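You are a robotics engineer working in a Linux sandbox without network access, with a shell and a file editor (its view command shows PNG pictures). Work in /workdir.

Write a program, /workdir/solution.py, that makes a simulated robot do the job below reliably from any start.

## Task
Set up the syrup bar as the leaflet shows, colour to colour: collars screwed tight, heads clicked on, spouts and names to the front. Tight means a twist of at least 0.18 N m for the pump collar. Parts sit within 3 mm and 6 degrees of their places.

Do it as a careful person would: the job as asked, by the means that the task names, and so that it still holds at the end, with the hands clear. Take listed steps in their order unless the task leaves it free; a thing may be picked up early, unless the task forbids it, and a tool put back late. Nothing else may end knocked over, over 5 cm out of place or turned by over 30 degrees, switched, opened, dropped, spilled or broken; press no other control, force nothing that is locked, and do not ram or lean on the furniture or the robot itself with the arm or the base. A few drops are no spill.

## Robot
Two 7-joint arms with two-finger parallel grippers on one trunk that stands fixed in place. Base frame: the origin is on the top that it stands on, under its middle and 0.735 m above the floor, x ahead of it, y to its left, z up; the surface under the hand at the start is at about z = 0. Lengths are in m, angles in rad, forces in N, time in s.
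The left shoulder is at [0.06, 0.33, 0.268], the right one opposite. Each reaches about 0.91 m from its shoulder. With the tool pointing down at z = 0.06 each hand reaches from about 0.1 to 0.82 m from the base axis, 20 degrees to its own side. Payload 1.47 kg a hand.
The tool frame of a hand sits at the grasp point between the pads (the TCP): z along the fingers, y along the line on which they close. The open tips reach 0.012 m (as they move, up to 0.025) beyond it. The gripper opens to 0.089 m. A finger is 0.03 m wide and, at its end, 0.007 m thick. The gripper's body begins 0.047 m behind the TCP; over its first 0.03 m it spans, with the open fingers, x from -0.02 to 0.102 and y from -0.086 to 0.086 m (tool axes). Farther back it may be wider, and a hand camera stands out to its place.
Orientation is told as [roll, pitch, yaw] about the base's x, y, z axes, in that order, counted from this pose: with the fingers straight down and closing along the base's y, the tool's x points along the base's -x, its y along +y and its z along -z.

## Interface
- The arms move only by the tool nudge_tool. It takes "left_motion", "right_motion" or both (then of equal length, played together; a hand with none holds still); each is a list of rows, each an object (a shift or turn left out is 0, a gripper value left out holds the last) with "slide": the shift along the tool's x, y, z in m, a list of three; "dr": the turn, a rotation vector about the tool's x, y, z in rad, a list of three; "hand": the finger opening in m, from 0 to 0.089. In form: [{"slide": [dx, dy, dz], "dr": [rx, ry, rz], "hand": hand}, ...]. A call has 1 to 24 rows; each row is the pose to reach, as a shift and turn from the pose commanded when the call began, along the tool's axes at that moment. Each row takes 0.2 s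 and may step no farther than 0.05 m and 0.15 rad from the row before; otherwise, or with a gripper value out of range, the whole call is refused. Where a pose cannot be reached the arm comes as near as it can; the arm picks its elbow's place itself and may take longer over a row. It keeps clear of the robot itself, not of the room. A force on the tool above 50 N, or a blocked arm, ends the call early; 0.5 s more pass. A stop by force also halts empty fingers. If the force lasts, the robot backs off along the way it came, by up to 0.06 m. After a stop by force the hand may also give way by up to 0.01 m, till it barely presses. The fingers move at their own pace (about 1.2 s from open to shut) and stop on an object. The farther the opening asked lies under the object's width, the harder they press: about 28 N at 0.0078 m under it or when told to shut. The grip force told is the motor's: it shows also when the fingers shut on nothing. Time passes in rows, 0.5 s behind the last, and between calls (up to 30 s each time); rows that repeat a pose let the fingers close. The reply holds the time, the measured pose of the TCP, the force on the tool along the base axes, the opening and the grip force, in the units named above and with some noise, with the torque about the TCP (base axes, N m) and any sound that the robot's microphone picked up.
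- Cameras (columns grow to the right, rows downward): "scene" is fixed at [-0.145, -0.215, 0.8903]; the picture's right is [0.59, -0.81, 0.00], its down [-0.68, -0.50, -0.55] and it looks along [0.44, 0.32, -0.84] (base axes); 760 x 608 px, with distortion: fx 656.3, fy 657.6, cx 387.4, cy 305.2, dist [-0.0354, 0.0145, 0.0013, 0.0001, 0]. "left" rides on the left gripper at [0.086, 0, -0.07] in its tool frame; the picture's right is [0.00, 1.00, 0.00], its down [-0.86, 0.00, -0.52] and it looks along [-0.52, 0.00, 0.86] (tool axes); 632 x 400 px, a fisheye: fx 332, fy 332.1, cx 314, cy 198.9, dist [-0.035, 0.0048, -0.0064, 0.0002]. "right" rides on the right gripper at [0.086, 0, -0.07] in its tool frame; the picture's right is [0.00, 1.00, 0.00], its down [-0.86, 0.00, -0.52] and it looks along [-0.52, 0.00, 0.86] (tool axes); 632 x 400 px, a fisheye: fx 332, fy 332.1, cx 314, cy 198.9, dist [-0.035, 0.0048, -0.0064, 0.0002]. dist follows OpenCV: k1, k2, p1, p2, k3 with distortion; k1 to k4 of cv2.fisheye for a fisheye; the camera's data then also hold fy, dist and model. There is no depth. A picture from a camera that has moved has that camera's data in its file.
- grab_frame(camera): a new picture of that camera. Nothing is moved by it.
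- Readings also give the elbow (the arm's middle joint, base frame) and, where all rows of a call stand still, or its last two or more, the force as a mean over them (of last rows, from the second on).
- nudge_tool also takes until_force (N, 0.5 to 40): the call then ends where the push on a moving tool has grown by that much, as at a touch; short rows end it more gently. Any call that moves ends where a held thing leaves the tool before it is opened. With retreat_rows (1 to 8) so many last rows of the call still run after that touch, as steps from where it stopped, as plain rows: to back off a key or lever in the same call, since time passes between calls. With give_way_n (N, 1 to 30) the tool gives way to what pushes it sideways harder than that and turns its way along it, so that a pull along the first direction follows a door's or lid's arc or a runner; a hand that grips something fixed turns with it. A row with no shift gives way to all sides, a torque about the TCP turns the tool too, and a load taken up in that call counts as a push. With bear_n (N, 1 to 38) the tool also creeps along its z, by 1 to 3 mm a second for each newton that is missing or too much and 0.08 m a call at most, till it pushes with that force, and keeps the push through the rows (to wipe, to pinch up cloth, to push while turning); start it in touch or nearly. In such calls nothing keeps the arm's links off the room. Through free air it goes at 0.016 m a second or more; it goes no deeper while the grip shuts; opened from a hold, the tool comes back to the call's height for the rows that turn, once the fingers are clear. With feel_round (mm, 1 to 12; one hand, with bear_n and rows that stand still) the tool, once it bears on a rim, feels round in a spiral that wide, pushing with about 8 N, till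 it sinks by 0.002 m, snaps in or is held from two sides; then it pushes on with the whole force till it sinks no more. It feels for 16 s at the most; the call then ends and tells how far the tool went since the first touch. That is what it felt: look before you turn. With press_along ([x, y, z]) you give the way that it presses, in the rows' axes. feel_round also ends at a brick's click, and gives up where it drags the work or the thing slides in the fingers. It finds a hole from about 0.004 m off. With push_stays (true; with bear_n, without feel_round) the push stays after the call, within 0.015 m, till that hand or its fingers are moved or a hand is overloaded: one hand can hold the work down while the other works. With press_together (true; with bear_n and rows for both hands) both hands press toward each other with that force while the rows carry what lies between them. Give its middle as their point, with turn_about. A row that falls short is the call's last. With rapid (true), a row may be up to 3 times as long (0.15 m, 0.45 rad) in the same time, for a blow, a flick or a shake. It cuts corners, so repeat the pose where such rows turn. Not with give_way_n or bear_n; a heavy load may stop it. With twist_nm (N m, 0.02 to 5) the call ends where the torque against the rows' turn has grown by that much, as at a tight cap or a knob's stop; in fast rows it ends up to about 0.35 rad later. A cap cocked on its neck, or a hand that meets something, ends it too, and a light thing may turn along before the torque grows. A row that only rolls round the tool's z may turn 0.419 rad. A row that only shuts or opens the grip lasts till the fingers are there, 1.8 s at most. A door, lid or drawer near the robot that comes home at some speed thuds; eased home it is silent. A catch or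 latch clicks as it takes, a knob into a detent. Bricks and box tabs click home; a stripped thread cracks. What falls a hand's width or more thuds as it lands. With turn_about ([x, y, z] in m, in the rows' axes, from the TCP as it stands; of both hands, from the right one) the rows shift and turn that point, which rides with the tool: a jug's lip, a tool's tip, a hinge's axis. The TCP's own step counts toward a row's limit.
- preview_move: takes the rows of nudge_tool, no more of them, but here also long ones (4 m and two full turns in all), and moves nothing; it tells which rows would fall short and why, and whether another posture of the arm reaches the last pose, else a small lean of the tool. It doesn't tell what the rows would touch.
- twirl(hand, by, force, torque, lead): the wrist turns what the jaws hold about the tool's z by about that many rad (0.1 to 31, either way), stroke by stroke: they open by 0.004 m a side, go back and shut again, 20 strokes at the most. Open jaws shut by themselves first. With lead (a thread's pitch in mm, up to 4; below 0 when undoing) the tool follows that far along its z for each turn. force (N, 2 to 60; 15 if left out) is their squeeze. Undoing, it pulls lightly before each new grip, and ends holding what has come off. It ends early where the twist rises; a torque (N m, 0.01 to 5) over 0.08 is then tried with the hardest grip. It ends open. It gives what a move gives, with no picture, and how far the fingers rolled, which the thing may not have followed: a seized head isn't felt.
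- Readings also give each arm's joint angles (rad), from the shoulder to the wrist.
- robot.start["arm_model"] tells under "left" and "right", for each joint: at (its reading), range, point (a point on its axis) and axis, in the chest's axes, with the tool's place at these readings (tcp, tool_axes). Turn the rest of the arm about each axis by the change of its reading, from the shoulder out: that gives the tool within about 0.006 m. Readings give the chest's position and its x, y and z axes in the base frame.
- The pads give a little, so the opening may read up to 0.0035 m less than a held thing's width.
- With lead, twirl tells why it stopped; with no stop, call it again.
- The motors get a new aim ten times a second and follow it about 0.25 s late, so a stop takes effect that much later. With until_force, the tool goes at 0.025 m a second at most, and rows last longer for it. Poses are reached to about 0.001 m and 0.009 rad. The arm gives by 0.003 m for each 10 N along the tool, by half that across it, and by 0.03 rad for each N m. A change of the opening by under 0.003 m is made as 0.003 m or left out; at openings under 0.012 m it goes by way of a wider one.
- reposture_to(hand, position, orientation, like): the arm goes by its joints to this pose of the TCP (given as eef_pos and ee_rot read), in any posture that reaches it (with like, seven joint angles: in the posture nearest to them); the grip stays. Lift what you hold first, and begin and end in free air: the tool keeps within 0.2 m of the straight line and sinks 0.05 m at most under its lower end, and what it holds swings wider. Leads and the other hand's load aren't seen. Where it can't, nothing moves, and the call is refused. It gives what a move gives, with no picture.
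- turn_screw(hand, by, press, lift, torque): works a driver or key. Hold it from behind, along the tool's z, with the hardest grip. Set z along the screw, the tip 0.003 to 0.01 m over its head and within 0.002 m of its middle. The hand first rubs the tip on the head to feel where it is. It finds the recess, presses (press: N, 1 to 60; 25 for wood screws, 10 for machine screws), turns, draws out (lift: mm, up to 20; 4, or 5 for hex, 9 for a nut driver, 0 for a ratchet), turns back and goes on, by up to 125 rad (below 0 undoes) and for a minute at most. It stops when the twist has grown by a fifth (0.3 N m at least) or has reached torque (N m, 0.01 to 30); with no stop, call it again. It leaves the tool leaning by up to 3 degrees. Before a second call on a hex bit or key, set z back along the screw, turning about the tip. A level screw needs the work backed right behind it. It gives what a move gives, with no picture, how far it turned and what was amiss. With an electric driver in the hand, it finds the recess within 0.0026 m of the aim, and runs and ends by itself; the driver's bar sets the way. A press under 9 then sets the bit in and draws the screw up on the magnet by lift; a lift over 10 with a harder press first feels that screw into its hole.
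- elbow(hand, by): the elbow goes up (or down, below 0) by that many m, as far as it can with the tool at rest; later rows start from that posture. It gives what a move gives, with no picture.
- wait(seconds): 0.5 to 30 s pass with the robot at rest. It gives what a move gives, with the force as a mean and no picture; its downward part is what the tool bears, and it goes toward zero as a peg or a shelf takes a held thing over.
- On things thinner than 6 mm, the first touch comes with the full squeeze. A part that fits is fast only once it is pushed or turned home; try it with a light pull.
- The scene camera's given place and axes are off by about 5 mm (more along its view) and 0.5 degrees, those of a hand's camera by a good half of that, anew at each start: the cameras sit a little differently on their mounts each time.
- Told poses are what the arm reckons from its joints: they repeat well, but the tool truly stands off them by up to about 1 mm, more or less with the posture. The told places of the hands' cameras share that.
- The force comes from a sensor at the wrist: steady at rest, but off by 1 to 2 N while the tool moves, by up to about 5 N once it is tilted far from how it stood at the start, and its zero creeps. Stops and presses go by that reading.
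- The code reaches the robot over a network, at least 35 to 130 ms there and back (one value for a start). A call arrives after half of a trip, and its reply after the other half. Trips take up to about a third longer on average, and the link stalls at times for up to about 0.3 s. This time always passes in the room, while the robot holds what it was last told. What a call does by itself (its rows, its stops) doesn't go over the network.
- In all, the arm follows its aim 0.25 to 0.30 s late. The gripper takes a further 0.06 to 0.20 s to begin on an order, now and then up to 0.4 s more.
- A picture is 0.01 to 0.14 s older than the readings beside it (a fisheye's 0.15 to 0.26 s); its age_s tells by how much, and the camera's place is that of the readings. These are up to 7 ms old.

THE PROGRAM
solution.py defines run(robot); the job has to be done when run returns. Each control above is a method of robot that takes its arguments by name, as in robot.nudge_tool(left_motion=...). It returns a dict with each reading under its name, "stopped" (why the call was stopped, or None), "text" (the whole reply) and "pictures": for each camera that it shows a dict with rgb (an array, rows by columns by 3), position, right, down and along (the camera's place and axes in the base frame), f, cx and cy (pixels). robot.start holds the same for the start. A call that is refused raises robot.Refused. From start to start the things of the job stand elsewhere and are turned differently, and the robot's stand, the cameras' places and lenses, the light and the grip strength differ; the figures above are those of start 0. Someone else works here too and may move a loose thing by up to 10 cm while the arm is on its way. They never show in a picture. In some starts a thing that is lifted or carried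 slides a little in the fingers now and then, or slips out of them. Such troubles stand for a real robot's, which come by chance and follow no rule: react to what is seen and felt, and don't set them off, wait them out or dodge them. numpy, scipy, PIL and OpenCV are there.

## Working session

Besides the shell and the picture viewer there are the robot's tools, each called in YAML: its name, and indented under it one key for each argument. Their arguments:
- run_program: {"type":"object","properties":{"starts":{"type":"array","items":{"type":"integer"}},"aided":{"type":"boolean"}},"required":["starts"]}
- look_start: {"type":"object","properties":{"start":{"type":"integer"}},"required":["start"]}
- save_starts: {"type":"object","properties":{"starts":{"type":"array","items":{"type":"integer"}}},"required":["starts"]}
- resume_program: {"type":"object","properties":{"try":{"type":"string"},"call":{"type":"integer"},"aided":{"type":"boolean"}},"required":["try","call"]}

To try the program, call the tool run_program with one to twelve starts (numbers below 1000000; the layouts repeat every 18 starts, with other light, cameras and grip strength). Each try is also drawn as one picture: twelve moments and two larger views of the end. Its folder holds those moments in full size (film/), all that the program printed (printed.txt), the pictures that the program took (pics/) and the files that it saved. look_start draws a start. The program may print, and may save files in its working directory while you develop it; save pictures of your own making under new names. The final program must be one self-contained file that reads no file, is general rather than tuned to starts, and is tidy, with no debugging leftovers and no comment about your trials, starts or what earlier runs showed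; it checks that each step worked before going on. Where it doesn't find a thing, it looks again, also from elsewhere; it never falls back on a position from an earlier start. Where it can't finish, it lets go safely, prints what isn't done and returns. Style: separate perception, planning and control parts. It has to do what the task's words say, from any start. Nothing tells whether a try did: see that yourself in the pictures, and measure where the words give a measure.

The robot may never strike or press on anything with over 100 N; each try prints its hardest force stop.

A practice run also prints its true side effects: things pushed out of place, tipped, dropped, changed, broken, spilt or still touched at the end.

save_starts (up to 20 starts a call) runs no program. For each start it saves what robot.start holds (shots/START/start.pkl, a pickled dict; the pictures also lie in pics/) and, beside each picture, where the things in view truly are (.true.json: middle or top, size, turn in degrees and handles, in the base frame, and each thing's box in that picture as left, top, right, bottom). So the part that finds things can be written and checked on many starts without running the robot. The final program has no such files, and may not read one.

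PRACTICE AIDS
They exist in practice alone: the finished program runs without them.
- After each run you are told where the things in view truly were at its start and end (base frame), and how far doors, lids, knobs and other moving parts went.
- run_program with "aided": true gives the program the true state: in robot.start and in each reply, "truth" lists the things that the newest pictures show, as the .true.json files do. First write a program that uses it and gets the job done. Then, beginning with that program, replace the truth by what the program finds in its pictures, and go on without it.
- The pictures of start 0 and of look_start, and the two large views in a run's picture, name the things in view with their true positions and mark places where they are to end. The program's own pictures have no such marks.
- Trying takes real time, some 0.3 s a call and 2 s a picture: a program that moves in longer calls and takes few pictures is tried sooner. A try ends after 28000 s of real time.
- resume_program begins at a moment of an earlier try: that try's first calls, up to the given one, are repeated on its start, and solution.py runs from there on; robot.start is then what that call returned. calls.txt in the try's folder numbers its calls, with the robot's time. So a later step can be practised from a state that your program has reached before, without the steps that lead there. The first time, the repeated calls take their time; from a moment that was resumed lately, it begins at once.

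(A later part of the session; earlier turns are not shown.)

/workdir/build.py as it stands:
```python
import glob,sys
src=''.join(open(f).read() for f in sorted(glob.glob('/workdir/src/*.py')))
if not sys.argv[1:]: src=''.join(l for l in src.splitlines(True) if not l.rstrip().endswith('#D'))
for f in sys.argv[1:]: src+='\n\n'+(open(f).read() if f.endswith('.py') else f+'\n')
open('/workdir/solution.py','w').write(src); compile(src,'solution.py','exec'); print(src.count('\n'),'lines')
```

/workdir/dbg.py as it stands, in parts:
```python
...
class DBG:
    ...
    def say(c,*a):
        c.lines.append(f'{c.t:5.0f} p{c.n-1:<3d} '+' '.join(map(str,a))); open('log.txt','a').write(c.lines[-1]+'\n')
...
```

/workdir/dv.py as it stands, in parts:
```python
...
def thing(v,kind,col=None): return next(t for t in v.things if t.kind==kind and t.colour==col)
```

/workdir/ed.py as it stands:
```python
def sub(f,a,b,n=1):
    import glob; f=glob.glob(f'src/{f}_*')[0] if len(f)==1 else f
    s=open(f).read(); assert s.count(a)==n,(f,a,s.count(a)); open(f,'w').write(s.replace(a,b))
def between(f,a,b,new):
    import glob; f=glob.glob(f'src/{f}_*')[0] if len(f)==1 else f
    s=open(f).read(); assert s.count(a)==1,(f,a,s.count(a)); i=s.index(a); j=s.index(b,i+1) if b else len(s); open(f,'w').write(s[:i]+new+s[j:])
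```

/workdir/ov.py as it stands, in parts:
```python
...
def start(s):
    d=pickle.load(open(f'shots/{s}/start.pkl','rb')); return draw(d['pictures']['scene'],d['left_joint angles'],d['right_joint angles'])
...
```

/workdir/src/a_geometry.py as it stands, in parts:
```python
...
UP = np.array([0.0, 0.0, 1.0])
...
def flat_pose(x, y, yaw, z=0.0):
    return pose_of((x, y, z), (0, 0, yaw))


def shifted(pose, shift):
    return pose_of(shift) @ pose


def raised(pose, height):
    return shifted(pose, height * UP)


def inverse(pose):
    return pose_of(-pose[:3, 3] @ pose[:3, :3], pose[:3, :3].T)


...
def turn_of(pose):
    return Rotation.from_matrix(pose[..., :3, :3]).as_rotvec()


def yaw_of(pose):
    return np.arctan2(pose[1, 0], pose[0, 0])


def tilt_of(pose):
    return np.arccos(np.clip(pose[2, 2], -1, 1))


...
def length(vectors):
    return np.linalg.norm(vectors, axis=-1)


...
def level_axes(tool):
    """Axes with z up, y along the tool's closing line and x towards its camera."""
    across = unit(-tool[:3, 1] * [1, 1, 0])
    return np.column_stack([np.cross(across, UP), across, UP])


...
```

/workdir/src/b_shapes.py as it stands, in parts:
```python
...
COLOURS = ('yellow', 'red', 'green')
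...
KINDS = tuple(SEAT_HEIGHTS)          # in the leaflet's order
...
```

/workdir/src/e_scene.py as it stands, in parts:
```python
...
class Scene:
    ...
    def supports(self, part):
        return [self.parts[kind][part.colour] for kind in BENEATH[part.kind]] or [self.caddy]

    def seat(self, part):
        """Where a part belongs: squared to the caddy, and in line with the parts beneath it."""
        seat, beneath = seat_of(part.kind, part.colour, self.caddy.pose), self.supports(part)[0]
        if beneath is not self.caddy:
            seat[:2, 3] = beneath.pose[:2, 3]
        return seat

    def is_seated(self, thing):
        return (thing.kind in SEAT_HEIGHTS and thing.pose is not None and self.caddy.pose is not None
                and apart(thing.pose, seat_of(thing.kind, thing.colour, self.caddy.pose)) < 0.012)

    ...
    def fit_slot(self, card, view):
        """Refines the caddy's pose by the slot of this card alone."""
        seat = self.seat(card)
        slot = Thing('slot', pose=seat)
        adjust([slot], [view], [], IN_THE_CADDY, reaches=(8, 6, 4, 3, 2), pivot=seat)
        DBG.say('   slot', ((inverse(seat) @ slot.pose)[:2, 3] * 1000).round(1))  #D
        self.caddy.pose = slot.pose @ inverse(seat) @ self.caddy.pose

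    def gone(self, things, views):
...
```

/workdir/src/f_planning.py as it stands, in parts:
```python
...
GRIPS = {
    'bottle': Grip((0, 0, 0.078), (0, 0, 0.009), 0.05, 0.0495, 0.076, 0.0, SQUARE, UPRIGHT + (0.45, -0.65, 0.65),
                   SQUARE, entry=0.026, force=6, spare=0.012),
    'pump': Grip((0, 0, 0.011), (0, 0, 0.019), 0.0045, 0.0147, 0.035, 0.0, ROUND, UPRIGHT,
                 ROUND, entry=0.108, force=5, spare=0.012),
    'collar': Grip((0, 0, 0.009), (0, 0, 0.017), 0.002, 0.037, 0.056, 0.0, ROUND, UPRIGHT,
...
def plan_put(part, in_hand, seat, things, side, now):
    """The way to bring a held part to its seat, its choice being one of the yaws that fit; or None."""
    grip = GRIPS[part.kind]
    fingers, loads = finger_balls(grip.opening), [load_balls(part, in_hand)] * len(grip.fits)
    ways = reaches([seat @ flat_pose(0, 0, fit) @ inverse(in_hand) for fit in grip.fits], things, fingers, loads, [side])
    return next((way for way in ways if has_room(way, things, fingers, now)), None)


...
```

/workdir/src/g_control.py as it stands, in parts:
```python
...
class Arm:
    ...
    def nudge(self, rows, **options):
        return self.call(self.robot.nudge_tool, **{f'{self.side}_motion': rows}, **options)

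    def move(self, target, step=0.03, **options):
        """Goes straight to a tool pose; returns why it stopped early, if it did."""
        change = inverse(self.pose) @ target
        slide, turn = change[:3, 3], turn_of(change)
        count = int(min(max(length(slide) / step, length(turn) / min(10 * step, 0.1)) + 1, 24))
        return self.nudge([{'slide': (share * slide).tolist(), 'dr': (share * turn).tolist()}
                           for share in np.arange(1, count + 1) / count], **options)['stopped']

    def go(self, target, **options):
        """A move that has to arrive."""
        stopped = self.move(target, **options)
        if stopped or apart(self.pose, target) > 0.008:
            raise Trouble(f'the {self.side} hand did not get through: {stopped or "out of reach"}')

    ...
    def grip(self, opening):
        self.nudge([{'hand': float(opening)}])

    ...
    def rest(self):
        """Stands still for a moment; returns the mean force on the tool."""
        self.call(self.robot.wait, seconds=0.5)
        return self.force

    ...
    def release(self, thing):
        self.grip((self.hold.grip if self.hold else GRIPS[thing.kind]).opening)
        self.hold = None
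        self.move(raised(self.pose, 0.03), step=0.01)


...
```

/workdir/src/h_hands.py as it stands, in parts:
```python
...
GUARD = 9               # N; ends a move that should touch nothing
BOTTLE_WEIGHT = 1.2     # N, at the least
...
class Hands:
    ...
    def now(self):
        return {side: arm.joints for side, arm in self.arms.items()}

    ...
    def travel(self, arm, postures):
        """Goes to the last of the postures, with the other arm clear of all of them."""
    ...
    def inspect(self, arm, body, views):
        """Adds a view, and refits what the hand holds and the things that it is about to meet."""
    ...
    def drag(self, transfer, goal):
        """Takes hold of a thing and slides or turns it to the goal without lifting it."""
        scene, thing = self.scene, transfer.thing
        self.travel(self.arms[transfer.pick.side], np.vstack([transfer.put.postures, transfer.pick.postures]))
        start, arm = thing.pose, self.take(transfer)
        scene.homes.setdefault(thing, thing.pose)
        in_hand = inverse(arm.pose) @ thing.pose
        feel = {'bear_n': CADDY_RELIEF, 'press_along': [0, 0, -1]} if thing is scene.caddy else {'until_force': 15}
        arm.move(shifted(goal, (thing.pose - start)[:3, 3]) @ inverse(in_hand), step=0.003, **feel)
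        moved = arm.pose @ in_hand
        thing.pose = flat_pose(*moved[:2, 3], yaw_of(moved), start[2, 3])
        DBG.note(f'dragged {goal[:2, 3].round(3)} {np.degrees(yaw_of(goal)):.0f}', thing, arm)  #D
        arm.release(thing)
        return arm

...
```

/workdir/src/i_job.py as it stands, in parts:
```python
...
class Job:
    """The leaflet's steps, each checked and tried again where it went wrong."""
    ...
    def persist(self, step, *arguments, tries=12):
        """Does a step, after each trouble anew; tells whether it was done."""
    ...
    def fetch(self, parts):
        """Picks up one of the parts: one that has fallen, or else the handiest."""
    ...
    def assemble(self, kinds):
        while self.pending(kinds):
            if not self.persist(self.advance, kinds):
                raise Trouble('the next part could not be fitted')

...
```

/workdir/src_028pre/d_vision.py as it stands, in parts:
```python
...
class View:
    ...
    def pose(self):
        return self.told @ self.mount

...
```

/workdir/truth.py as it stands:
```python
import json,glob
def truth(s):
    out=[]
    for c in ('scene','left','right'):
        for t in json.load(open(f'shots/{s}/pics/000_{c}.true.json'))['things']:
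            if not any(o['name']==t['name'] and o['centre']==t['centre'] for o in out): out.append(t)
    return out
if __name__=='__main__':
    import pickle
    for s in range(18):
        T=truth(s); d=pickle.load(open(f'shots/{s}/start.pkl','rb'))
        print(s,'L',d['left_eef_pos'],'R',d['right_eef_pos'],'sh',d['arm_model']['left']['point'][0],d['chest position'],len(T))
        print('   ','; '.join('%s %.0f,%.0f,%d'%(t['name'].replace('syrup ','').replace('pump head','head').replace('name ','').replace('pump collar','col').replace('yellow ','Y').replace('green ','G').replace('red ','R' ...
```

```bash
cd /workdir && cat > x.py <<'EOF'
from ed import *
sub('e',"""        self.caddy.pose = slot.pose @ inverse(seat) @ self.caddy.pose
""","""        self.caddy.pose = levelled(slot.pose @ inverse(seat) @ self.caddy.pose)
""")
sub('a',"""def tilt_of(pose):
""","""def levelled(pose, z=0.0):
    return flat_pose(*pose[:2, 3], yaw_of(pose), z)


def tilt_of(pose):
""")
sub('h',"""        moved = arm.pose @ in_hand
        thing.pose = flat_pose(*moved[:2, 3], yaw_of(moved), start[2, 3])
""","""        thing.pose = levelled(arm.pose @ in_hand, start[2, 3])
""")
EOF
python3 x.py
cat > e22.py <<'EOF'
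_want=[]
Job.pending=lambda self,kinds=KINDS:[p for p in _want if p not in self.done or not self.scene.is_seated(p)]
def _method(name,arm,aim,grip):
    down=(-UP@arm.pose[:3,:3]).tolist()
    if name=='push': return arm.move(raised(aim,-0.012),step=.0015,until_force=9)
    if name=='give': return arm.move(raised(aim,-0.012),step=.0015,until_force=8,give_way_n=1)
    if name=='feel':
        r=arm.nudge([{}]*3,bear_n=6,feel_round=2.5,press_along=down); return r['text'][-260:].replace('\n',' ') if not r['stopped'] else r['stopped']
    if name=='wiggle':
        A=arm.pose[:3,:3].T@level_axes(arm.pose); t=np.arange(1,25)*2*np.pi
        rows=[{'slide':(A@(.0013*np.sin(a/6),.0016*np.sin(a/8),0)).tolist(),'dr':(A[:,2]*.05*np.sin(a/24)).tolist()} for a in t]
        return arm.nudge(rows,bear_n=4,press_along=down,turn_about=arm.hold.in_hand[:3,3].tolist())['stopped']
def _work(self):
    rng=np.random.default_rng(int(self.hands.robot.start['pictures']['left']['rgb'].sum())); S=self.scene; H=self.hands
    self.persist(H.survey,tries=3); col=COLOURS[rng.integers(3)]
    kind='head' if S.caddy.pose[1,3]>HEAD_Y else 'card'; grip=GRIPS[kind]; print('KIND',kind)
    if kind=='head':
        globals()['plan_caddy_slide']=lambda *a:None
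        _want[:]=[S.parts[k][col] for k in KINDS[:3]]; self.assemble(KINDS)
    arm=self.fetch([S.parts[kind][c] for c in ([col] if kind=='head' else COLOURS)]); hold=arm.hold; part=hold.part
    way=plan_put(part,hold.in_hand,S.seat(part),S.things,arm.side,H.now()); H.travel(arm,way.postures); views=[]; hold.agreement=0
    def aim_at(f=0,s=0,y=0):
        tool=S.seat(part)@flat_pose(0,0,y)@inverse(hold.in_hand); return shifted(tool,level_axes(tool)[:,:2]@(f,s))
    H.inspect(arm,S.supports(part),views); arm.go(raised(aim_at(),grip.entry+.008),step=.02,until_force=GUARD)
    order=list(rng.permutation(['push','give','feel','wiggle'])); n=0
    for _ in range(26):
        v=H.inspect(arm,S.supports(part),views[:1])
        if kind=='card': S.fit_slot(part,v)
        off=np.clip(rng.normal(size=3),-1.8,1.8)*[.0011,.0011,.025*(kind=='card')]; aim=aim_at(*off); borne=arm.force[2]
        arm.go(raised(aim,grip.entry+.004),step=.002); arm.move(raised(aim,-.008),step=.0015,until_force=4); d0=(arm.pose-aim)[2,3]; ok=d0<grip.proud+grip.spare
        if ok: DBG.say('RES plain',(off*[1000,1000,57.3]).round(1))
        else:
            m=order[n%4]; n+=1; t0=DBG.t; why=_method(m,arm,aim,grip); d=(arm.pose-aim)[:3,3]@level_axes(aim); ok=d[2]<grip.proud+grip.spare
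            DBG.say('RES',m,'OK' if ok else 'NO',(off*[1000,1000,57.3]).round(1),f'{d0*1000:.1f} ->',(d*1000).round(1),f'turn {np.degrees(length(turn_of(inverse(aim)@arm.pose))):.1f} F',arm.force,f'{DBG.t-t0:.0f}s |',why)
        if ok: arm.grip(grip.opening); arm.move(raised(aim_at(),grip.proud+.0005),step=.002); arm.grip(grip.squeeze)
        arm.go(raised(arm.pose,aim[2,3]+grip.entry+.008-arm.pose[2,3]),step=.01)
        if kind=='head' and borne-arm.rest()[2]>BOTTLE_WEIGHT: DBG.say('STUCK'); break
        if n>=16: break
    arm.move(raised(aim_at(),-.008),step=.0015,until_force=4); arm.release(part)
Job.work=_work
EOF
python3 build.py dbg.py e22.py 'HEAD_Y=0.16'; python3 - <<'EOF'
from truth import truth
for n in range(18): print(n,[t['centre'][1] for t in truth(n) if 'caddy' in t['name']],end='; ')
EOF
```

```text
2429 lines
0 [0.207]; 1 [0.101]; 2 [0.053]; 3 [0.164]; 4 [0.177]; 5 [0.148]; 6 [0.177]; 7 [0.178]; 8 [0.145]; 9 [0.083]; 10 [0.317]; 11 [0.169]; 12 [0.123]; 13 [0.038]; 14 [0.18]; 15 [0.216]; 16 [0.163]; 17 [0.19]; 
```

run_program:
  starts: [19,26,27,30,31,21,24,33]
  aided: true

```text
start 19: the program ran to its end; ended at 350 s after 212 calls; force stops 0; side effects: none; picture: runs/029_start19/film.png
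truly, at the start (base frame, m): syrup caddy middle [0.326, 0.101, 0.02], turned -90.0 degrees; yellow syrup bottle middle [0.203, 0.105, 0.061], turned 69.0 degrees; yellow syrup pump middle [0.436, 0.286, 0.088], turned -93.0 degrees; yellow name card middle [0.448, -0.2, 0.028], turned -88.0 degrees; red syrup bottle middle [0.302, 0.54, 0.061], turned -64.0 degrees; red syrup pump middle [0.442, 0.409, 0.088], turned -93.0 degrees; red name card middle [0.451, -0.28, 0.028], turned -88.0 degrees; green syrup bottle middle [0.174, 0.267, 0.061], turned -148.0 degrees; green syrup pump middle [0.439, 0.348, 0.088], turned -93.0 degrees; green name card middle [0.445, -0.12, 0.028], turned -88.0 degrees; pump collar middle [0.136, -0.044, 0.009], turned 57.0 degrees; yellow pump head middle [0.238, -0.156, 0.012], turned -43.0 degrees; pump collar middle [0.127, -0.144, 0.009], turned -92.0 degrees; red pump head middle [0.215, -0.086, 0.012], turned -115.0 degrees; pump collar middle [0.145, -0.246, 0.009], turned -105.0 degrees; green pump head middle [0.362, -0.191, 0.012], turned -81.0 degrees
truly, at the end (base frame, m): syrup caddy middle [0.326, 0.101, 0.02], turned -90.0 degrees; yellow syrup bottle middle [0.203, 0.105, 0.061], turned 69.0 degrees; yellow syrup pump middle [0.436, 0.286, 0.088], turned -93.0 degrees; yellow name card middle [0.448, -0.2, 0.028], turned -88.0 degrees; red syrup bottle middle [0.302, 0.54, 0.061], turned -64.0 degrees; red syrup pump middle [0.442, 0.409, 0.088], turned -93.0 degrees; red name card middle [0.451, -0.28, 0.028], turned -88.0 degrees; green syrup bottle middle [0.174, 0.267, 0.061], turned -148.0 degrees; green syrup pump middle [0.439, 0.348, 0.088], turned -93.0 degrees; green name card middle [0.29, 0.022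, 0.047], turned -90.0 degrees; pump collar middle [0.136, -0.044, 0.009], turned 57.0 degrees; yellow pump head middle [0.238, -0.156, 0.012], turned -43.0 degrees; pump collar middle [0.127, -0.144, 0.009], turned -92.0 degrees; red pump head middle [0.215, -0.086, 0.012], turned -115.0 degrees; pump collar middle [0.145, -0.246, 0.009], turned -105.0 degrees; green pump head middle [0.362, -0.191, 0.012], turned -81.0 degrees
KIND card
The syrup bar is set up.
done 0 pictures 38 cpu 46

start 26: the program ran to its end; ended at 376 s after 229 calls; force stops 0; side effects: none; picture: runs/029_start26/film.png
truly, at the start (base frame, m): syrup caddy middle [0.259, 0.145, 0.02], turned 9.0 degrees; yellow syrup bottle middle [0.143, 0.459, 0.061], turned 160.0 degrees; yellow syrup pump middle [0.345, 0.434, 0.088], turned -83.0 degrees; yellow name card middle [0.395, -0.041, 0.028], turned -79.0 degrees; red syrup bottle middle [0.225, 0.263, 0.061], turned 141.0 degrees; red syrup pump middle [0.33, 0.557, 0.088], turned -83.0 degrees; red name card middle [0.41, -0.12, 0.028], turned -79.0 degrees; green syrup bottle middle [0.548, 0.451, 0.061], turned 142.0 degrees; green syrup pump middle [0.338, 0.495, 0.088], turned -83.0 degrees; green name card middle [0.38, 0.037, 0.028], turned -79.0 degrees; pump collar middle [0.162, 0.024, 0.009], turned -63.0 degrees; yellow pump head middle [0.284, -0.142, 0.012], turned -119.0 degrees; pump collar middle [0.116, -0.062, 0.009], turned -56.0 degrees; red pump head middle [0.31, -0.01, 0.012], turned -65.0 degrees; pump collar middle [0.192, -0.097, 0.009], turned 91.0 degrees; green pump head middle [0.305, -0.07, 0.012], turned -98.0 degrees
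truly, at the end (base frame, m): syrup caddy middle [0.259, 0.145, 0.02], turned 9.0 degrees; yellow syrup bottle middle [0.143, 0.459, 0.061], turned 160.0 degrees; yellow syrup pump middle [0.345, 0.434, 0.088], turned -83.0 degrees; yellow name card middle [0.395, -0.041, 0.028], turned -79.0 degrees; red syrup bottle middle [0.225, 0.263, 0.061], turned 141.0 degrees; red syrup pump middle [0.33, 0.557, 0.088], turned -83.0 degrees; red name card middle [0.265, 0.107, 0.047], turned 9.0 degrees; green syrup bottle middle [0.548, 0.451, 0.061], turned 142.0 degrees; green syrup pump middle [0.338, 0.495, 0.088], turned -83.0 degrees; green name card middle [0.38, 0.037, 0.028], turned -79.0 degrees; pump collar middle [0.162, 0.024, 0.009], turned -63.0 degrees; yellow pump head middle [0.284, -0.142, 0.012], turned -119.0 degrees; pump collar middle [0.116, -0.062, 0.009], turned -56.0 degrees; red pump head middle [0.31, -0.01, 0.012], turned -65.0 degrees; pump collar middle [0.192, -0.097, 0.009], turned 91.0 degrees; green pump head middle [0.305, -0.07, 0.012], turned -98.0 degrees
KIND card
The syrup bar is set up.
done 0 pictures 39 cpu 47

start 27: the program crashed; ended at 123 s after 54 calls; force stops 0; side effects: syrup card2 is still touched; picture: runs/029_start27/film.png
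truly, at the start (base frame, m): syrup caddy middle [0.167, 0.083, 0.02], turned 105.0 degrees; yellow syrup bottle middle [0.397, 0.005, 0.061], turned -120.0 degrees; yellow syrup pump middle [0.451, 0.224, 0.088], turned -89.0 degrees; yellow name card middle [0.443, -0.165, 0.028], turned -93.0 degrees; red syrup bottle middle [0.348, 0.092, 0.061], turned 30.0 degrees; red syrup pump middle [0.448, 0.348, 0.088], turned -89.0 degrees; red name card middle [0.439, -0.245, 0.028], turned -93.0 degrees; green syrup bottle middle [0.296, 0.557, 0.061], turned -105.0 degrees; green syrup pump middle [0.449, 0.286, 0.088], turned -89.0 degrees; green name card middle [0.447, -0.085, 0.028], turned -93.0 degrees; pump collar middle [0.304, -0.018, 0.009], turned -103.0 degrees; yellow pump head middle [0.285, -0.232, 0.012], turned -102.0 degrees; pump collar middle [0.182, -0.16, 0.009], turned -97.0 degrees; red pump head middle [0.225, -0.088, 0.012], turned -88.0 degrees; pump collar middle [0.193, -0.261, 0.009], turned 167.0 degrees; green pump head middle [0.31, -0.082, 0.012], turned -99.0 degrees
truly, at the end (base frame, m): syrup caddy middle [0.167, 0.083, 0.02], turned 105.0 degrees; yellow syrup bottle middle [0.397, 0.005, 0.061], turned -120.0 degrees; yellow syrup pump middle [0.451, 0.224, 0.088], turned -89.0 degrees; yellow name card middle [0.443, -0.165, 0.028], turned -93.0 degrees; red syrup bottle middle [0.348, 0.092, 0.061], turned 30.0 degrees; red syrup pump middle [0.448, 0.348, 0.088], turned -89.0 degrees; red name card middle [0.439, -0.245, 0.028], turned -93.0 degrees; green syrup bottle middle [0.296, 0.557, 0.061], turned -105.0 degrees; green syrup pump middle [0.449, 0.286, 0.088], turned -89.0 degrees; green name card middle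 [0.447, -0.085, 0.251], turned -93.0 degrees; pump collar middle [0.304, -0.018, 0.009], turned -103.0 degrees; yellow pump head middle [0.285, -0.232, 0.012], turned -102.0 degrees; pump collar middle [0.182, -0.16, 0.009], turned -97.0 degrees; red pump head middle [0.225, -0.088, 0.012], turned -88.0 degrees; pump collar middle [0.193, -0.261, 0.009], turned 167.0 degrees; green pump head middle [0.31, -0.082, 0.012], turned -99.0 degrees
KIND card
Traceback (most recent call last):
  File "solution.py", line 2296, in run
    job.work()
    ~~~~~~~~^^
  File "solution.py", line 2407, in _work
    way=plan_put(part,hold.in_hand,S.seat(part),S.things,arm.side,H.now()); H.travel(arm,way.postures); views=[]; hold.agreement=0
                                                                                         ^^^^^^^^^^^^
AttributeError: 'NoneType' object has no attribute 'postures'

start 30: the program ran to its end; ended at 409 s after 245 calls; force stops 0; side effects: none; picture: runs/029_start30/film.png
truly, at the start (base frame, m): syrup caddy middle [0.322, 0.123, 0.02], turned -79.0 degrees; yellow syrup bottle middle [0.138, 0.088, 0.061], turned -113.0 degrees; yellow syrup pump middle [0.341, 0.36, 0.088], turned -101.0 degrees; yellow name card middle [0.389, -0.143, 0.028], turned -93.0 degrees; red syrup bottle middle [0.111, 0.198, 0.061], turned -52.0 degrees; red syrup pump middle [0.364, 0.482, 0.088], turned -101.0 degrees; red name card middle [0.385, -0.223, 0.028], turned -93.0 degrees; green syrup bottle middle [0.227, 0.312, 0.061], turned 49.0 degrees; green syrup pump middle [0.352, 0.421, 0.088], turned -101.0 degrees; green name card middle [0.394, -0.064, 0.028], turned -93.0 degrees; pump collar middle [0.192, -0.032,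 0.009], turned -109.0 degrees; yellow pump head middle [0.184, -0.118, 0.012], turned -90.0 degrees; pump collar middle [0.084, -0.064, 0.009], turned -84.0 degrees; red pump head middle [0.265, -0.079, 0.012], turned -42.0 degrees; pump collar middle [0.073, -0.131, 0.009], turned -52.0 degrees; green pump head middle [0.261, -0.177, 0.012], turned -111.0 degrees
truly, at the end (base frame, m): syrup caddy middle [0.322, 0.123, 0.02], turned -79.0 degrees; yellow syrup bottle middle [0.138, 0.088, 0.061], turned -113.0 degrees; yellow syrup pump middle [0.341, 0.36, 0.088], turned -101.0 degrees; yellow name card middle [0.389, -0.143, 0.028], turned -93.0 degrees; red syrup bottle middle [0.111, 0.198, 0.061], turned -52.0 degrees; red syrup pump middle [0.364, 0.482, 0.088], turned -101.0 degrees; red name card middle [0.385, -0.223, 0.028], turned -93.0 degrees; green syrup bottle middle [0.227, 0.312, 0.061], turned 49.0 degrees; green syrup pump middle [0.352, 0.421, 0.088], turned -101.0 degrees; green name card middle [0.301, 0.037, 0.047], turned -79.0 degrees; pump collar middle [0.192, -0.032, 0.009], turned -109.0 degrees; yellow pump head middle [0.184, -0.118, 0.012], turned -90.0 degrees; pump collar middle [0.084, -0.064, 0.009], turned -84.0 degrees; red pump head middle [0.265, -0.079, 0.012], turned -42.0 degrees; pump collar middle [0.073, -0.131, 0.009], turned -52.0 degrees; green pump head middle [0.261, -0.177, 0.012], turned -111.0 degrees
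KIND card
The syrup bar is set up.
done 0 pictures 41 cpu 45

start 31: the program ran to its end; ended at 422 s after 269 calls; force stops 0; side effects: none; picture: runs/029_start31/film.png
truly, at the start (base frame, m): syrup caddy middle [0.32, 0.038, 0.02], turned 9.0 degrees; yellow syrup bottle middle [0.173, 0.236, 0.061], turned 159.0 degrees; yellow syrup pump middle [0.401, 0.267, 0.088], turned -110.0 degrees; yellow name card middle [0.419, -0.199, 0.028], turned -91.0 degrees; red syrup bottle middle [0.558, 0.338, 0.061], turned 87.0 degrees; red syrup pump middle [0.443, 0.384, 0.088], turned -110.0 degrees; red name card middle [0.417, -0.279, 0.028], turned -91.0 degrees; green syrup bottle middle [0.37, 0.178, 0.061], turned 133.0 degrees; green syrup pump middle [0.422, 0.325, 0.088], turned -110.0 degrees; green name card middle [0.421, -0.119, 0.028], turned -91.0 degrees; pump collar middle [0.123, 0.013, 0.009], turned -95.0 degrees; yellow pump head middle [0.348, -0.262, 0.012], turned -106.0 degrees; pump collar middle [0.183, -0.165, 0.009], turned -128.0 degrees; red pump head middle [0.352, -0.099, 0.012], turned -94.0 degrees; pump collar middle [0.201, -0.293, 0.009], turned -131.0 degrees; green pump head middle [0.239, -0.096, 0.012], turned -65.0 degrees
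truly, at the end (base frame, m): syrup caddy middle [0.32, 0.038, 0.02], turned 9.0 degrees; yellow syrup bottle middle [0.173, 0.236, 0.061], turned 159.0 degrees; yellow syrup pump middle [0.401, 0.267, 0.088], turned -110.0 degrees; yellow name card middle [0.247, -0.012, 0.047], turned 9.0 degrees; red syrup bottle middle [0.558, 0.338, 0.061], turned 87.0 degrees; red syrup pump middle [0.443, 0.384, 0.088], turned -110.0 degrees; red name card middle [0.417, -0.279, 0.028], turned -91.0 degrees; green syrup bottle middle [0.37, 0.178, 0.061], turned 133.0 degrees; green syrup pump middle [0.422, 0.325, 0.088], turned -110.0 degrees; green name card middle [0.421, -0.119, 0.028], turned -91.0 degrees; pump collar middle [0.123, 0.013, 0.009], turned -95.0 degrees; yellow pump head middle [0.348, -0.262, 0.012], turned -106.0 degrees; pump collar middle [0.183, -0.165, 0.009], turned -128.0 degrees; red pump head middle [0.352, -0.099, 0.012], turned -94.0 degrees; pump collar middle [0.201, -0.293, 0.009], turned -131.0 degrees; green pump head middle [0.239, -0.096, 0.012], turned -65.0 degrees
KIND card
The syrup bar is set up.
done 0 pictures 44 cpu 46

start 21: the program ran to its end; ended at 390 s after 174 calls; force stops 0; side effects: none; picture: runs/029_start21/film.png
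truly, at the start (base frame, m): syrup caddy middle [0.417, 0.164, 0.02], turned -82.0 degrees; yellow syrup bottle middle [0.196, 0.308, 0.061], turned -9.0 degrees; yellow syrup pump middle [0.401, 0.359, 0.088], turned -110.0 degrees; yellow name card middle [0.423, -0.155, 0.028], turned -96.0 degrees; red syrup bottle middle [0.278, 0.513, 0.061], turned -34.0 degrees; red syrup pump middle [0.444, 0.476, 0.088], turned -110.0 degrees; red name card middle [0.415, -0.234, 0.028], turned -96.0 degrees; green syrup bottle middle [0.211, 0.151, 0.061], turned 81.0 degrees; green syrup pump middle [0.423, 0.418, 0.088], turned -110.0 degrees; green name card middle [0.432, -0.075, 0.028], turned -96.0 degrees; pump collar middle [0.243, 0.016, 0.009], turned -16.0 degrees; yellow pump head middle [0.28, -0.096, 0.012], turned -21.0 degrees; pump collar middle [0.17, -0.027, 0.009], turned 99.0 degrees; red pump head middle [0.331, -0.029, 0.012], turned -108.0 degrees; pump collar middle [0.16, -0.149, 0.009], turned -104.0 degrees; green pump head middle [0.351, -0.103, 0.012], turned -82.0 degrees
truly, at the end (base frame, m): syrup caddy middle [0.417, 0.164, 0.02], turned -82.0 degrees; yellow syrup bottle middle [0.424, 0.245, 0.075], turned -81.0 degrees; yellow syrup pump middle [0.424, 0.245, 0.104], turned -69.0 degrees; yellow name card middle [0.423, -0.155, 0.028], turned -96.0 degrees; red syrup bottle middle [0.278, 0.513, 0.061], turned -34.0 degrees; red syrup pump middle [0.444, 0.476, 0.088], turned -110.0 degrees; red name card middle [0.415, -0.234, 0.028], turned -96.0 degrees; green syrup bottle middle [0.211, 0.151, 0.061], turned 81.0 degrees; green syrup pump middle [0.423, 0.418, 0.088], turned -110.0 degrees; green name card middle [0.432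, -0.075, 0.028], turned -96.0 degrees; pump collar middle [0.243, 0.016, 0.009], turned -16.0 degrees; yellow pump head middle [0.408, 0.244, 0.184], turned -84.0 degrees; pump collar middle [0.424, 0.245, 0.132], turned 127.0 degrees; red pump head middle [0.331, -0.029, 0.012], turned -108.0 degrees; pump collar middle [0.16, -0.149, 0.009], turned -104.0 degrees; green pump head middle [0.351, -0.103, 0.012], turned -82.0 degrees
KIND head
Trouble: the yellow pump seems to have slipped in the fingers
The syrup bar is set up.
done 3 pictures 41 cpu 45

start 24: the program ran to its end; ended at 397 s after 178 calls; force stops 0; side effects: none; picture: runs/029_start24/film.png
truly, at the start (base frame, m): syrup caddy middle [0.386, 0.177, 0.02], turned -86.0 degrees; yellow syrup bottle middle [0.214, 0.212, 0.061], turned -67.0 degrees; yellow syrup pump middle [0.469, 0.396, 0.088], turned -99.0 degrees; yellow name card middle [0.44, -0.103, 0.028], turned -97.0 degrees; red syrup bottle middle [0.37, 0.649, 0.061], turned 130.0 degrees; red syrup pump middle [0.489, 0.519, 0.088], turned -99.0 degrees; red name card middle [0.43, -0.182, 0.028], turned -97.0 degrees; green syrup bottle middle [0.23, 0.094, 0.061], turned 8.0 degrees; green syrup pump middle [0.479, 0.457, 0.088], turned -99.0 degrees; green name card middle [0.45, -0.023, 0.028], turned -97.0 degrees; pump collar middle [0.214, 0.019, 0.009], turned -99.0 degrees; yellow pump head middle [0.256, -0.125, 0.012], turned -86.0 degrees; pump collar middle [0.216, -0.062, 0.009], turned -76.0 degrees; red pump head middle [0.354, -0.007, 0.012], turned -86.0 degrees; pump collar middle [0.271, -0.181, 0.009], turned 88.0 degrees; green pump head middle [0.299, -0.07, 0.012], turned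 -80.0 degrees
truly, at the end (base frame, m): syrup caddy middle [0.386, 0.177, 0.02], turned -86.0 degrees; yellow syrup bottle middle [0.214, 0.212, 0.061], turned -67.0 degrees; yellow syrup pump middle [0.469, 0.396, 0.088], turned -99.0 degrees; yellow name card middle [0.44, -0.103, 0.028], turned -97.0 degrees; red syrup bottle middle [0.37, 0.649, 0.061], turned 130.0 degrees; red syrup pump middle [0.489, 0.519, 0.088], turned -99.0 degrees; red name card middle [0.43, -0.182, 0.028], turned -97.0 degrees; green syrup bottle middle [0.411, 0.097, 0.075], turned 94.0 degrees; green syrup pump middle [0.411, 0.098, 0.104], turned 173.0 degrees; green name card middle [0.45, -0.023, 0.028], turned -97.0 degrees; pump collar middle [0.214, 0.019, 0.009], turned -99.0 degrees; yellow pump head middle [0.256, -0.125, 0.012], turned -86.0 degrees; pump collar middle [0.411, 0.097, 0.132], turned -57.0 degrees; red pump head middle [0.354, -0.007, 0.012], turned -86.0 degrees; pump collar middle [0.271, -0.181, 0.009], turned 88.0 degrees; green pump head middle [0.395, 0.096, 0.186], turned -85.0 degrees
KIND head
The syrup bar is set up.
done 3 pictures 40 cpu 47

start 33: the program ran to its end; ended at 351 s after 166 calls; force stops 0; side effects: none; picture: runs/029_start33/film.png
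truly, at the start (base frame, m): syrup caddy middle [0.319, 0.216, 0.02], turned -18.0 degrees; yellow syrup bottle middle [0.263, 0.367, 0.061], turned -1.0 degrees; yellow syrup pump middle [0.353, 0.416, 0.088], turned -90.0 degrees; yellow name card middle [0.448, -0.033, 0.028], turned -78.0 degrees; red syrup bottle middle [0.2, 0.541, 0.061], turned -102.0 degrees; red syrup pump middle [0.352, 0.54, 0.088], turned -90.0 degrees; red name card middle [0.464, -0.111, 0.028], turned -78.0 degrees; green syrup bottle middle [0.412, 0.627, 0.061], turned 28.0 degrees; green syrup pump middle [0.352, 0.478, 0.088], turned -90.0 degrees; green name card middle [0.432, 0.045, 0.028], turned -78.0 degrees; pump collar middle [0.224, 0.026, 0.009], turned -77.0 degrees; yellow pump head middle [0.263, -0.049, 0.012], turned -67.0 degrees; pump collar middle [0.116, 0.032, 0.009], turned -86.0 degrees; red pump head middle [0.324, 0.068, 0.012], turned -94.0 degrees; pump collar middle [0.16, -0.11, 0.009], turned -59.0 degrees; green pump head middle [0.356, -0.055, 0.012], turned -109.0 degrees
truly, at the end (base frame, m): syrup caddy middle [0.319, 0.216, 0.02], turned -18.0 degrees; yellow syrup bottle middle [0.263, 0.367, 0.061], turned -1.0 degrees; yellow syrup pump middle [0.353, 0.416, 0.088], turned -89.0 degrees; yellow name card middle [0.448, -0.033, 0.028], turned -78.0 degrees; red syrup bottle middle [0.325, 0.233, 0.075], turned 164.0 degrees; red syrup pump middle [0.325, 0.233, 0.104], turned -145.0 degrees; red name card middle [0.464, -0.111, 0.028], turned -78.0 degrees; green syrup bottle middle [0.412, 0.627, 0.061], turned 28.0 degrees; green syrup pump middle [0.352, 0.478, 0.088], turned -89.0 degrees; green name card middle [0.432, 0.045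, 0.028], turned -78.0 degrees; pump collar middle [0.224, 0.026, 0.009], turned -77.0 degrees; yellow pump head middle [0.263, -0.049, 0.012], turned -67.0 degrees; pump collar middle [0.116, 0.032, 0.009], turned -86.0 degrees; red pump head middle [0.321, 0.218, 0.187], turned -17.0 degrees; pump collar middle [0.325, 0.233, 0.132], turned 2.0 degrees; green pump head middle [0.356, -0.055, 0.012], turned -109.0 degrees
KIND head
The syrup bar is set up.
done 3 pictures 38 cpu 43
```

```bash
cd /workdir; for s in "19 26 30 31" "21 24 33"; do for n in $s; do grep -hE "RES|STUCK" runs/029_start$n/log.txt; done | sed 's/^.*RES //; s/  */ /g' > /tmp/r.txt; grep -c plain /tmp/r.txt; grep -v plain /tmp/r.txt | sort | sed 's/stopped in row//; s/(left hand)//; s/(right hand)//' | cut -c1-135; done
```

```text
27
feel OK [ 0.3 -1.7 -0.9] 13.4 -> [0.4 0.7 0.3] turn 0.5 F [0.1 0.3 1. ] 3s |  3 : it sank and bears again, or is held from two sides; t
feel OK [ 0.7 -1.6 -0.5] 13.7 -> [0.1 0.9 0. ] turn 0.4 F [-0.4 0.1 0.7] 4s |  3 : it sank and bears again, or is held from two sides; 
feel OK [ 1.1 0.2 -0.5] 14.0 -> [0.1 0.6 0.3] turn 1.3 F [0.1 0.1 1.1] 3s |  3 : it sank and bears again, or is held from two sides; th
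feel OK [-0. 2. -2.6] 14.5 -> [-0.1 -1.8 0.6] turn 0.5 F [0.1 1.1 0.7] 4s |  3 : it sank and bears again, or is held from two sides; th
feel OK [-0.4 1.3 -1.9] 13.5 -> [-0.2 0. 2.5] turn 1.9 F [ 0.2 -1.2 -1.6] 7s |  3 : it sank and bears again, or is held from two sides;
feel OK [-0.5 -0.1 0.3] 13.4 -> [ 1.2 -0.7 -0.1] turn 0.6 F [-0.5 -0.5 1.1] 3s |  3 : it sank and bears again, or is held from two side
feel OK [-0.5 0.1 -2.5] 13.8 -> [2. 0.7 0.4] turn 2.0 F [0.6 0.1 0.4] 6s |  3 : it sank and bears again, or is held from two sides; the
feel OK [-0.6 -1.5 -2.1] 13.6 -> [-0.7 0.8 3.9] turn 2.0 F [-0.2 0.4 0.7] 4s |  3 : it sank and bears again, or is held from two sides;
feel OK [-0.6 1.2 -1.7] 14.9 -> [-1.8 -1.9 6.6] turn 2.0 F [0.2 0.4 0.3] 8s |  3 : it sank and bears again, or is held from two sides; 
feel OK [-0.7 1.4 -0.5] 14.5 -> [ 0.5 -1.2 0.8] turn 0.4 F [-0.8 0.2 0.3] 5s |  3 : it sank and bears again, or is held from two sides;
feel OK [-1. 1.4 2.5] 14.5 -> [-0.5 -0.6 0.5] turn 1.3 F [0. 0.6 0.9] 8s |  3 : it sank and bears again, or is held from two sides; the
feel OK [-1.2 -0.6 -0.7] 13.5 -> [-1.1 1.5 -0.6] turn 1.6 F [-0.7 2.3 5.7] 19s | , -0.257, 0.5461] left joints allow a turn about the t
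feel OK [-1.2 0.9 0.8] 14.0 -> [ 0.9 -0.8 0.1] turn 0.3 F [-0.4 0.2 0.3] 5s |  3 : it sank and bears again, or is held from two sides; 
feel OK [-1.5 -0.1 -1.9] 14.1 -> [-0.9 1.1 -0. ] turn 2.7 F [-0.2 0.1 0.7] 7s |  3 : it sank and bears again, or is held from two sides
feel OK [0. 0.6 1.3] 13.1 -> [-0.4 -0.1 0.2] turn 1.4 F [0.3 1.1 1.2] 3s |  3 : it sank and bears again, or is held from two sides; the
feel OK [0.4 0.2 0.8] 14.0 -> [-0.6 -0.8 0.1] turn 0.9 F [-0.1 0.2 1.3] 6s |  3 : it sank and bears again, or is held from two sides; t
give NO [ 1. 1. -1.2] 14.2 -> [-0.3 -0.2 14.3] turn 0.2 F [0. 1.7 1.5] 1s |  4 : the force on the tool changed by as much as was asked;
give NO [ 2. -0.1 0.5] 16.1 -> [ 0.4 0.4 15.7] turn 0.5 F [0.3 0.6 0.4] 1s |  4 : the force on the tool changed by as much as was asked
give NO [ 2. -0.6 0.8] 16.4 -> [ 0.6 -0. 16.4] turn 0.1 F [-0.4 0.2 0.3] 1s |  4 : the force on the tool changed by as much as was aske
give NO [-0.3 -1.7 -2.2] 13.5 -> [ 0.4 0.6 13.5] turn 0.4 F [0. 0.7 0.8] 1s |  4 : the force on the tool changed by as much as was aske
give NO [-0.4 1.6 2.6] 16.9 -> [-0.5 0.4 16.9] turn 0.4 F [0. 1. 0.9] 1s |  4 : the force on the tool changed by as much as was asked; 
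give NO [-0.6 -0.8 2.4] 13.4 -> [ 0.7 -0.3 13.4] turn 0.2 F [-0.3 0.2 0.9] 1s |  4 : the force on the tool changed by as much as was as
give NO [-1.1 0.4 -1.6] 13.9 -> [ 0.7 -0.2 13.5] turn 0.4 F [-0.1 0.3 0.5] 1s |  4 : the force on the tool changed by as much as was as
give NO [-1.2 -0.4 1.3] 14.2 -> [ 0.6 0.8 13.4] turn 0.2 F [-0.3 0. 0.5] 1s |  4 : the force on the tool changed by as much as was aske
give NO [-1.8 0.4 1.9] 16.3 -> [ 0.2 0.8 16.2] turn 0.4 F [-0.4 0. 0.7] 1s |  4 : the force on the tool changed by as much as was asked
give NO [1.2 2. 2.5] 16.0 -> [ 0.3 -0.1 16.2] turn 0.2 F [-0.6 0.4 0.6] 1s |  4 : the force on the tool changed by as much as was asked
give NO [1.8 0.8 2.6] 16.0 -> [ 0.8 -0.7 16.1] turn 0.3 F [0. 0.4 1.1] 1s |  4 : the force on the tool changed by as much as was asked;
give OK [ 0.3 -0.2 -0.2] 13.4 -> [ 0.7 -0.2 0.4] turn 0.3 F [-0.5 -0.6 0.9] 3s |  12 : the force on the tool changed by as much as was 
give OK [ 0.7 -0.9 1.3] 12.3 -> [-0.7 0.1 -0.9] turn 0.3 F [0. 0.9 1. ] 3s |  13 : the force on the tool changed by as much as was aske
give OK [ 1.2 -0. -0.8] 9.3 -> [-1. -0.2 -0.2] turn 1.0 F [1.5 0.1 1.3] 3s |  10 : the force on the tool changed by as much as was aske
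give OK [ 1.5 -2. -2. ] 13.5 -> [-0.6 0.8 0.7] turn 0.3 F [ 0.3 -1.1 1.6] 3s |  13 : the force on the tool changed by as much as was as
give OK [0.4 0.7 2.6] 13.1 -> [-0.1 -0.4 0.6] turn 0.5 F [0.7 0.9 1. ] 3s |  11 : the force on the tool changed by as much as was asked
push NO [ 0.2 0. -2.5] 14.1 -> [ 0.4 0.7 14.1] turn 0.2 F [0.2 0.8 1. ] 1s |  4 : the force on the tool changed by as much as was asked
push NO [ 0.7 -0.6 2.4] 16.7 -> [-0. 0.7 16.2] turn 0.2 F [0.1 1.1 0.4] 2s |  5 : the force on the tool changed by as much as was asked
push NO [ 0.7 -1. 2.5] 15.8 -> [ 0.8 0.5 15.6] turn 0.4 F [-0.2 0.2 0.8] 2s |  4 : the force on the tool changed by as much as was aske
push NO [ 2. -0.3 1.3] 17.0 -> [ 0.1 0.9 16.7] turn 0.3 F [-0.4 0.3 -0.2] 2s |  5 : the force on the tool changed by as much as was ask
push NO [ 2. -1.9 2.3] 16.2 -> [ 0.8 0. 16.2] turn 0.1 F [-0.7 0.1 0.6] 1s |  4 : the force on the tool changed by as much as was asked
push NO [-0.4 1.8 -1.7] 15.4 -> [ 0.8 -0.3 13.9] turn 0.3 F [-0.3 0. 0.5] 2s |  5 : the force on the tool changed by as much as was ask
push NO [-0.5 -2. -0.1] 14.7 -> [ 0.4 0.6 14.5] turn 0.2 F [-0.1 0.6 0.8] 1s |  4 : the force on the tool changed by as much as was ask
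push NO [-0.8 1.9 1.4] 15.9 -> [ 0.3 0.3 15.8] turn 0.2 F [-0.2 1.2 0.7] 1s |  4 : the force on the tool changed by as much as was aske
push NO [-1.2 0.8 -1.4] 14.7 -> [ 1.3 0. 14.6] turn 0.2 F [ 0.3 -0.2 0.7] 2s |  5 : the force on the tool changed by as much as was ask
push NO [-2. -2. -0.7] 16.3 -> [ 0. 0.9 16.1] turn 0.5 F [-0.1 -0.3 0.6] 1s |  4 : the force on the tool changed by as much as was aske
push NO [0. 1.3 1.6] 13.7 -> [-0.2 0. 13.7] turn 0.1 F [ 0.4 -0.2 0.8] 1s |  4 : the force on the tool changed by as much as was asked;
push NO [0.8 0.3 2.2] 13.4 -> [-0.6 0.5 13.3] turn 0.4 F [ 0.3 -0.1 1.4] 2s |  4 : the force on the tool changed by as much as was aske
push NO [1.3 1.4 1.7] 14.5 -> [ 0.1 0.1 14.3] turn 0.3 F [-0.4 0.4 -0.2] 1s |  4 : the force on the tool changed by as much as was aske
push OK [ 0.1 -1. -1.3] 13.9 -> [-0.3 0.2 0.6] turn 0.4 F [0.6 1.1 1.5] 3s |  13 : the force on the tool changed by as much as was aske
push OK [-1.1 -0.9 1.8] 14.5 -> [1. 0.1 0.4] turn 0.4 F [ 0.4 -0.5 1.5] 3s |  14 : the force on the tool changed by as much as was aske
push OK [0. 1.3 1.3] 13.1 -> [-0.3 -0.4 0.3] turn 0.1 F [-0.5 0.2 1.2] 3s |  12 : the force on the tool changed by as much as was asked
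wiggle NO [ 0. -0.9 -0.3] 13.1 -> [ 0.6 -0.1 8.2] turn 0.4 F [ 1.2 -0.9 0.8] 5s | None
wiggle NO [ 0.1 1.2 -2.3] 15.9 -> [-0.1 0. 13.2] turn 0.4 F [0.4 1.4 4.1] 5s | None
wiggle NO [ 0.4 0.9 -0.2] 13.5 -> [-0.3 0.1 11.7] turn 0.3 F [0.6 0.7 0.5] 5s | None
wiggle NO [-0.2 -0. 0.8] 13.8 -> [-0.5 -0.7 11.6] turn 0.1 F [-1.1 1.1 -0.8] 5s | None
wiggle NO [-0.3 1.6 0.2] 14.1 -> [-0.4 -0.5 8.5] turn 0.5 F [0. 1.8 0.5] 5s | None
wiggle NO [-2. -0.8 2.6] 17.0 -> [ 0.3 -0.5 11.1] turn 1.1 F [0. 2.8 3.5] 5s | None
wiggle NO [-2. -1.2 0.9] 16.2 -> [0. 0. 8.5] turn 0.4 F [-0.6 0.4 0.7] 6s | None
wiggle OK [ 0.2 -0.4 -1.7] 14.0 -> [-0.2 -0.3 1.5] turn 1.0 F [-0.6 4.5 5.6] 5s | None
wiggle OK [ 0.5 -0.4 -0.7] 13.8 -> [-0.4 -0.2 7.4] turn 0.3 F [-0.6 0.9 -0.4] 5s | None
wiggle OK [-0.3 -1. -1.6] 13.6 -> [-1. 0.4 1.2] turn 0.4 F [0. 2.4 0.4] 5s | None
wiggle OK [-0.6 1. 2.6] 14.3 -> [-0. -1.2 6.1] turn 1.2 F [-3.3 -0.3 5.8] 5s | None
wiggle OK [-1. 0.9 0.4] 12.9 -> [-0.2 0.3 1.8] turn 0.4 F [ 0.1 -0.1 0.3] 5s | None
wiggle OK [-1.2 -0.7 0.5] 14.9 -> [0.4 0.2 6.4] turn 0.1 F [-0.4 -1.8 -0.1] 5s | None
wiggle OK [-1.7 -1.1 1.3] 15.9 -> [ 0.4 -0. 4.5] turn 0.7 F [-3.2 1.6 2.5] 5s | None
wiggle OK [0.4 1.2 2.6] 14.7 -> [-0.5 -0.6 5.8] turn 1.0 F [-0.1 3.3 5.3] 5s | None
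0
 342 p37 STUCK
 380 p40 STUCK
 387 p39 STUCK
feel OK [ 0.9 0.2 -0. ] 10.8 -> [-0.3 -1.6 5.6] turn 0.4 F [0.1 0.7 4.7] 17s | -0.2579, 0.5458] left joints allow a turn about the tool
feel OK [1.1 0.9 0. ] 10.5 -> [-0.4 -2.4 6. ] turn 1.1 F [1.4 1.2 5.2] 17s | -0.257, 0.546] left joints allow a turn about the tool's z
give NO [ 0.1 -1.2 -0. ] 10.6 -> [ 0.8 -0.7 9.9] turn 0.3 F [-0.2 0.1 -0.5] 2s |  6 : the force on the tool changed by as much as was a
give NO [-0.1 -2. -0. ] 11.9 -> [ 1.3 0.1 11.8] turn 0.4 F [-0.2 1. 0.6] 2s |  5 : the force on the tool changed by as much as was aske
push NO [ 1. -1.1 -0. ] 11.6 -> [ 0.9 -0.3 11.7] turn 0.3 F [ 0.7 0.5 -0.1] 2s |  6 : the force on the tool changed by as much as was a
push OK [ 1.1 2. -0. ] 10.9 -> [ 0.1 -0.2 8. ] turn 0.4 F [ 0.3 -0.1 -1.2] 2s |  7 : the force on the tool changed by as much as was as
wiggle NO [0.9 1.7 0. ] 12.0 -> [ 0.7 -0.7 9.8] turn 0.3 F [ 0. -0.5 4. ] 6s | None
```

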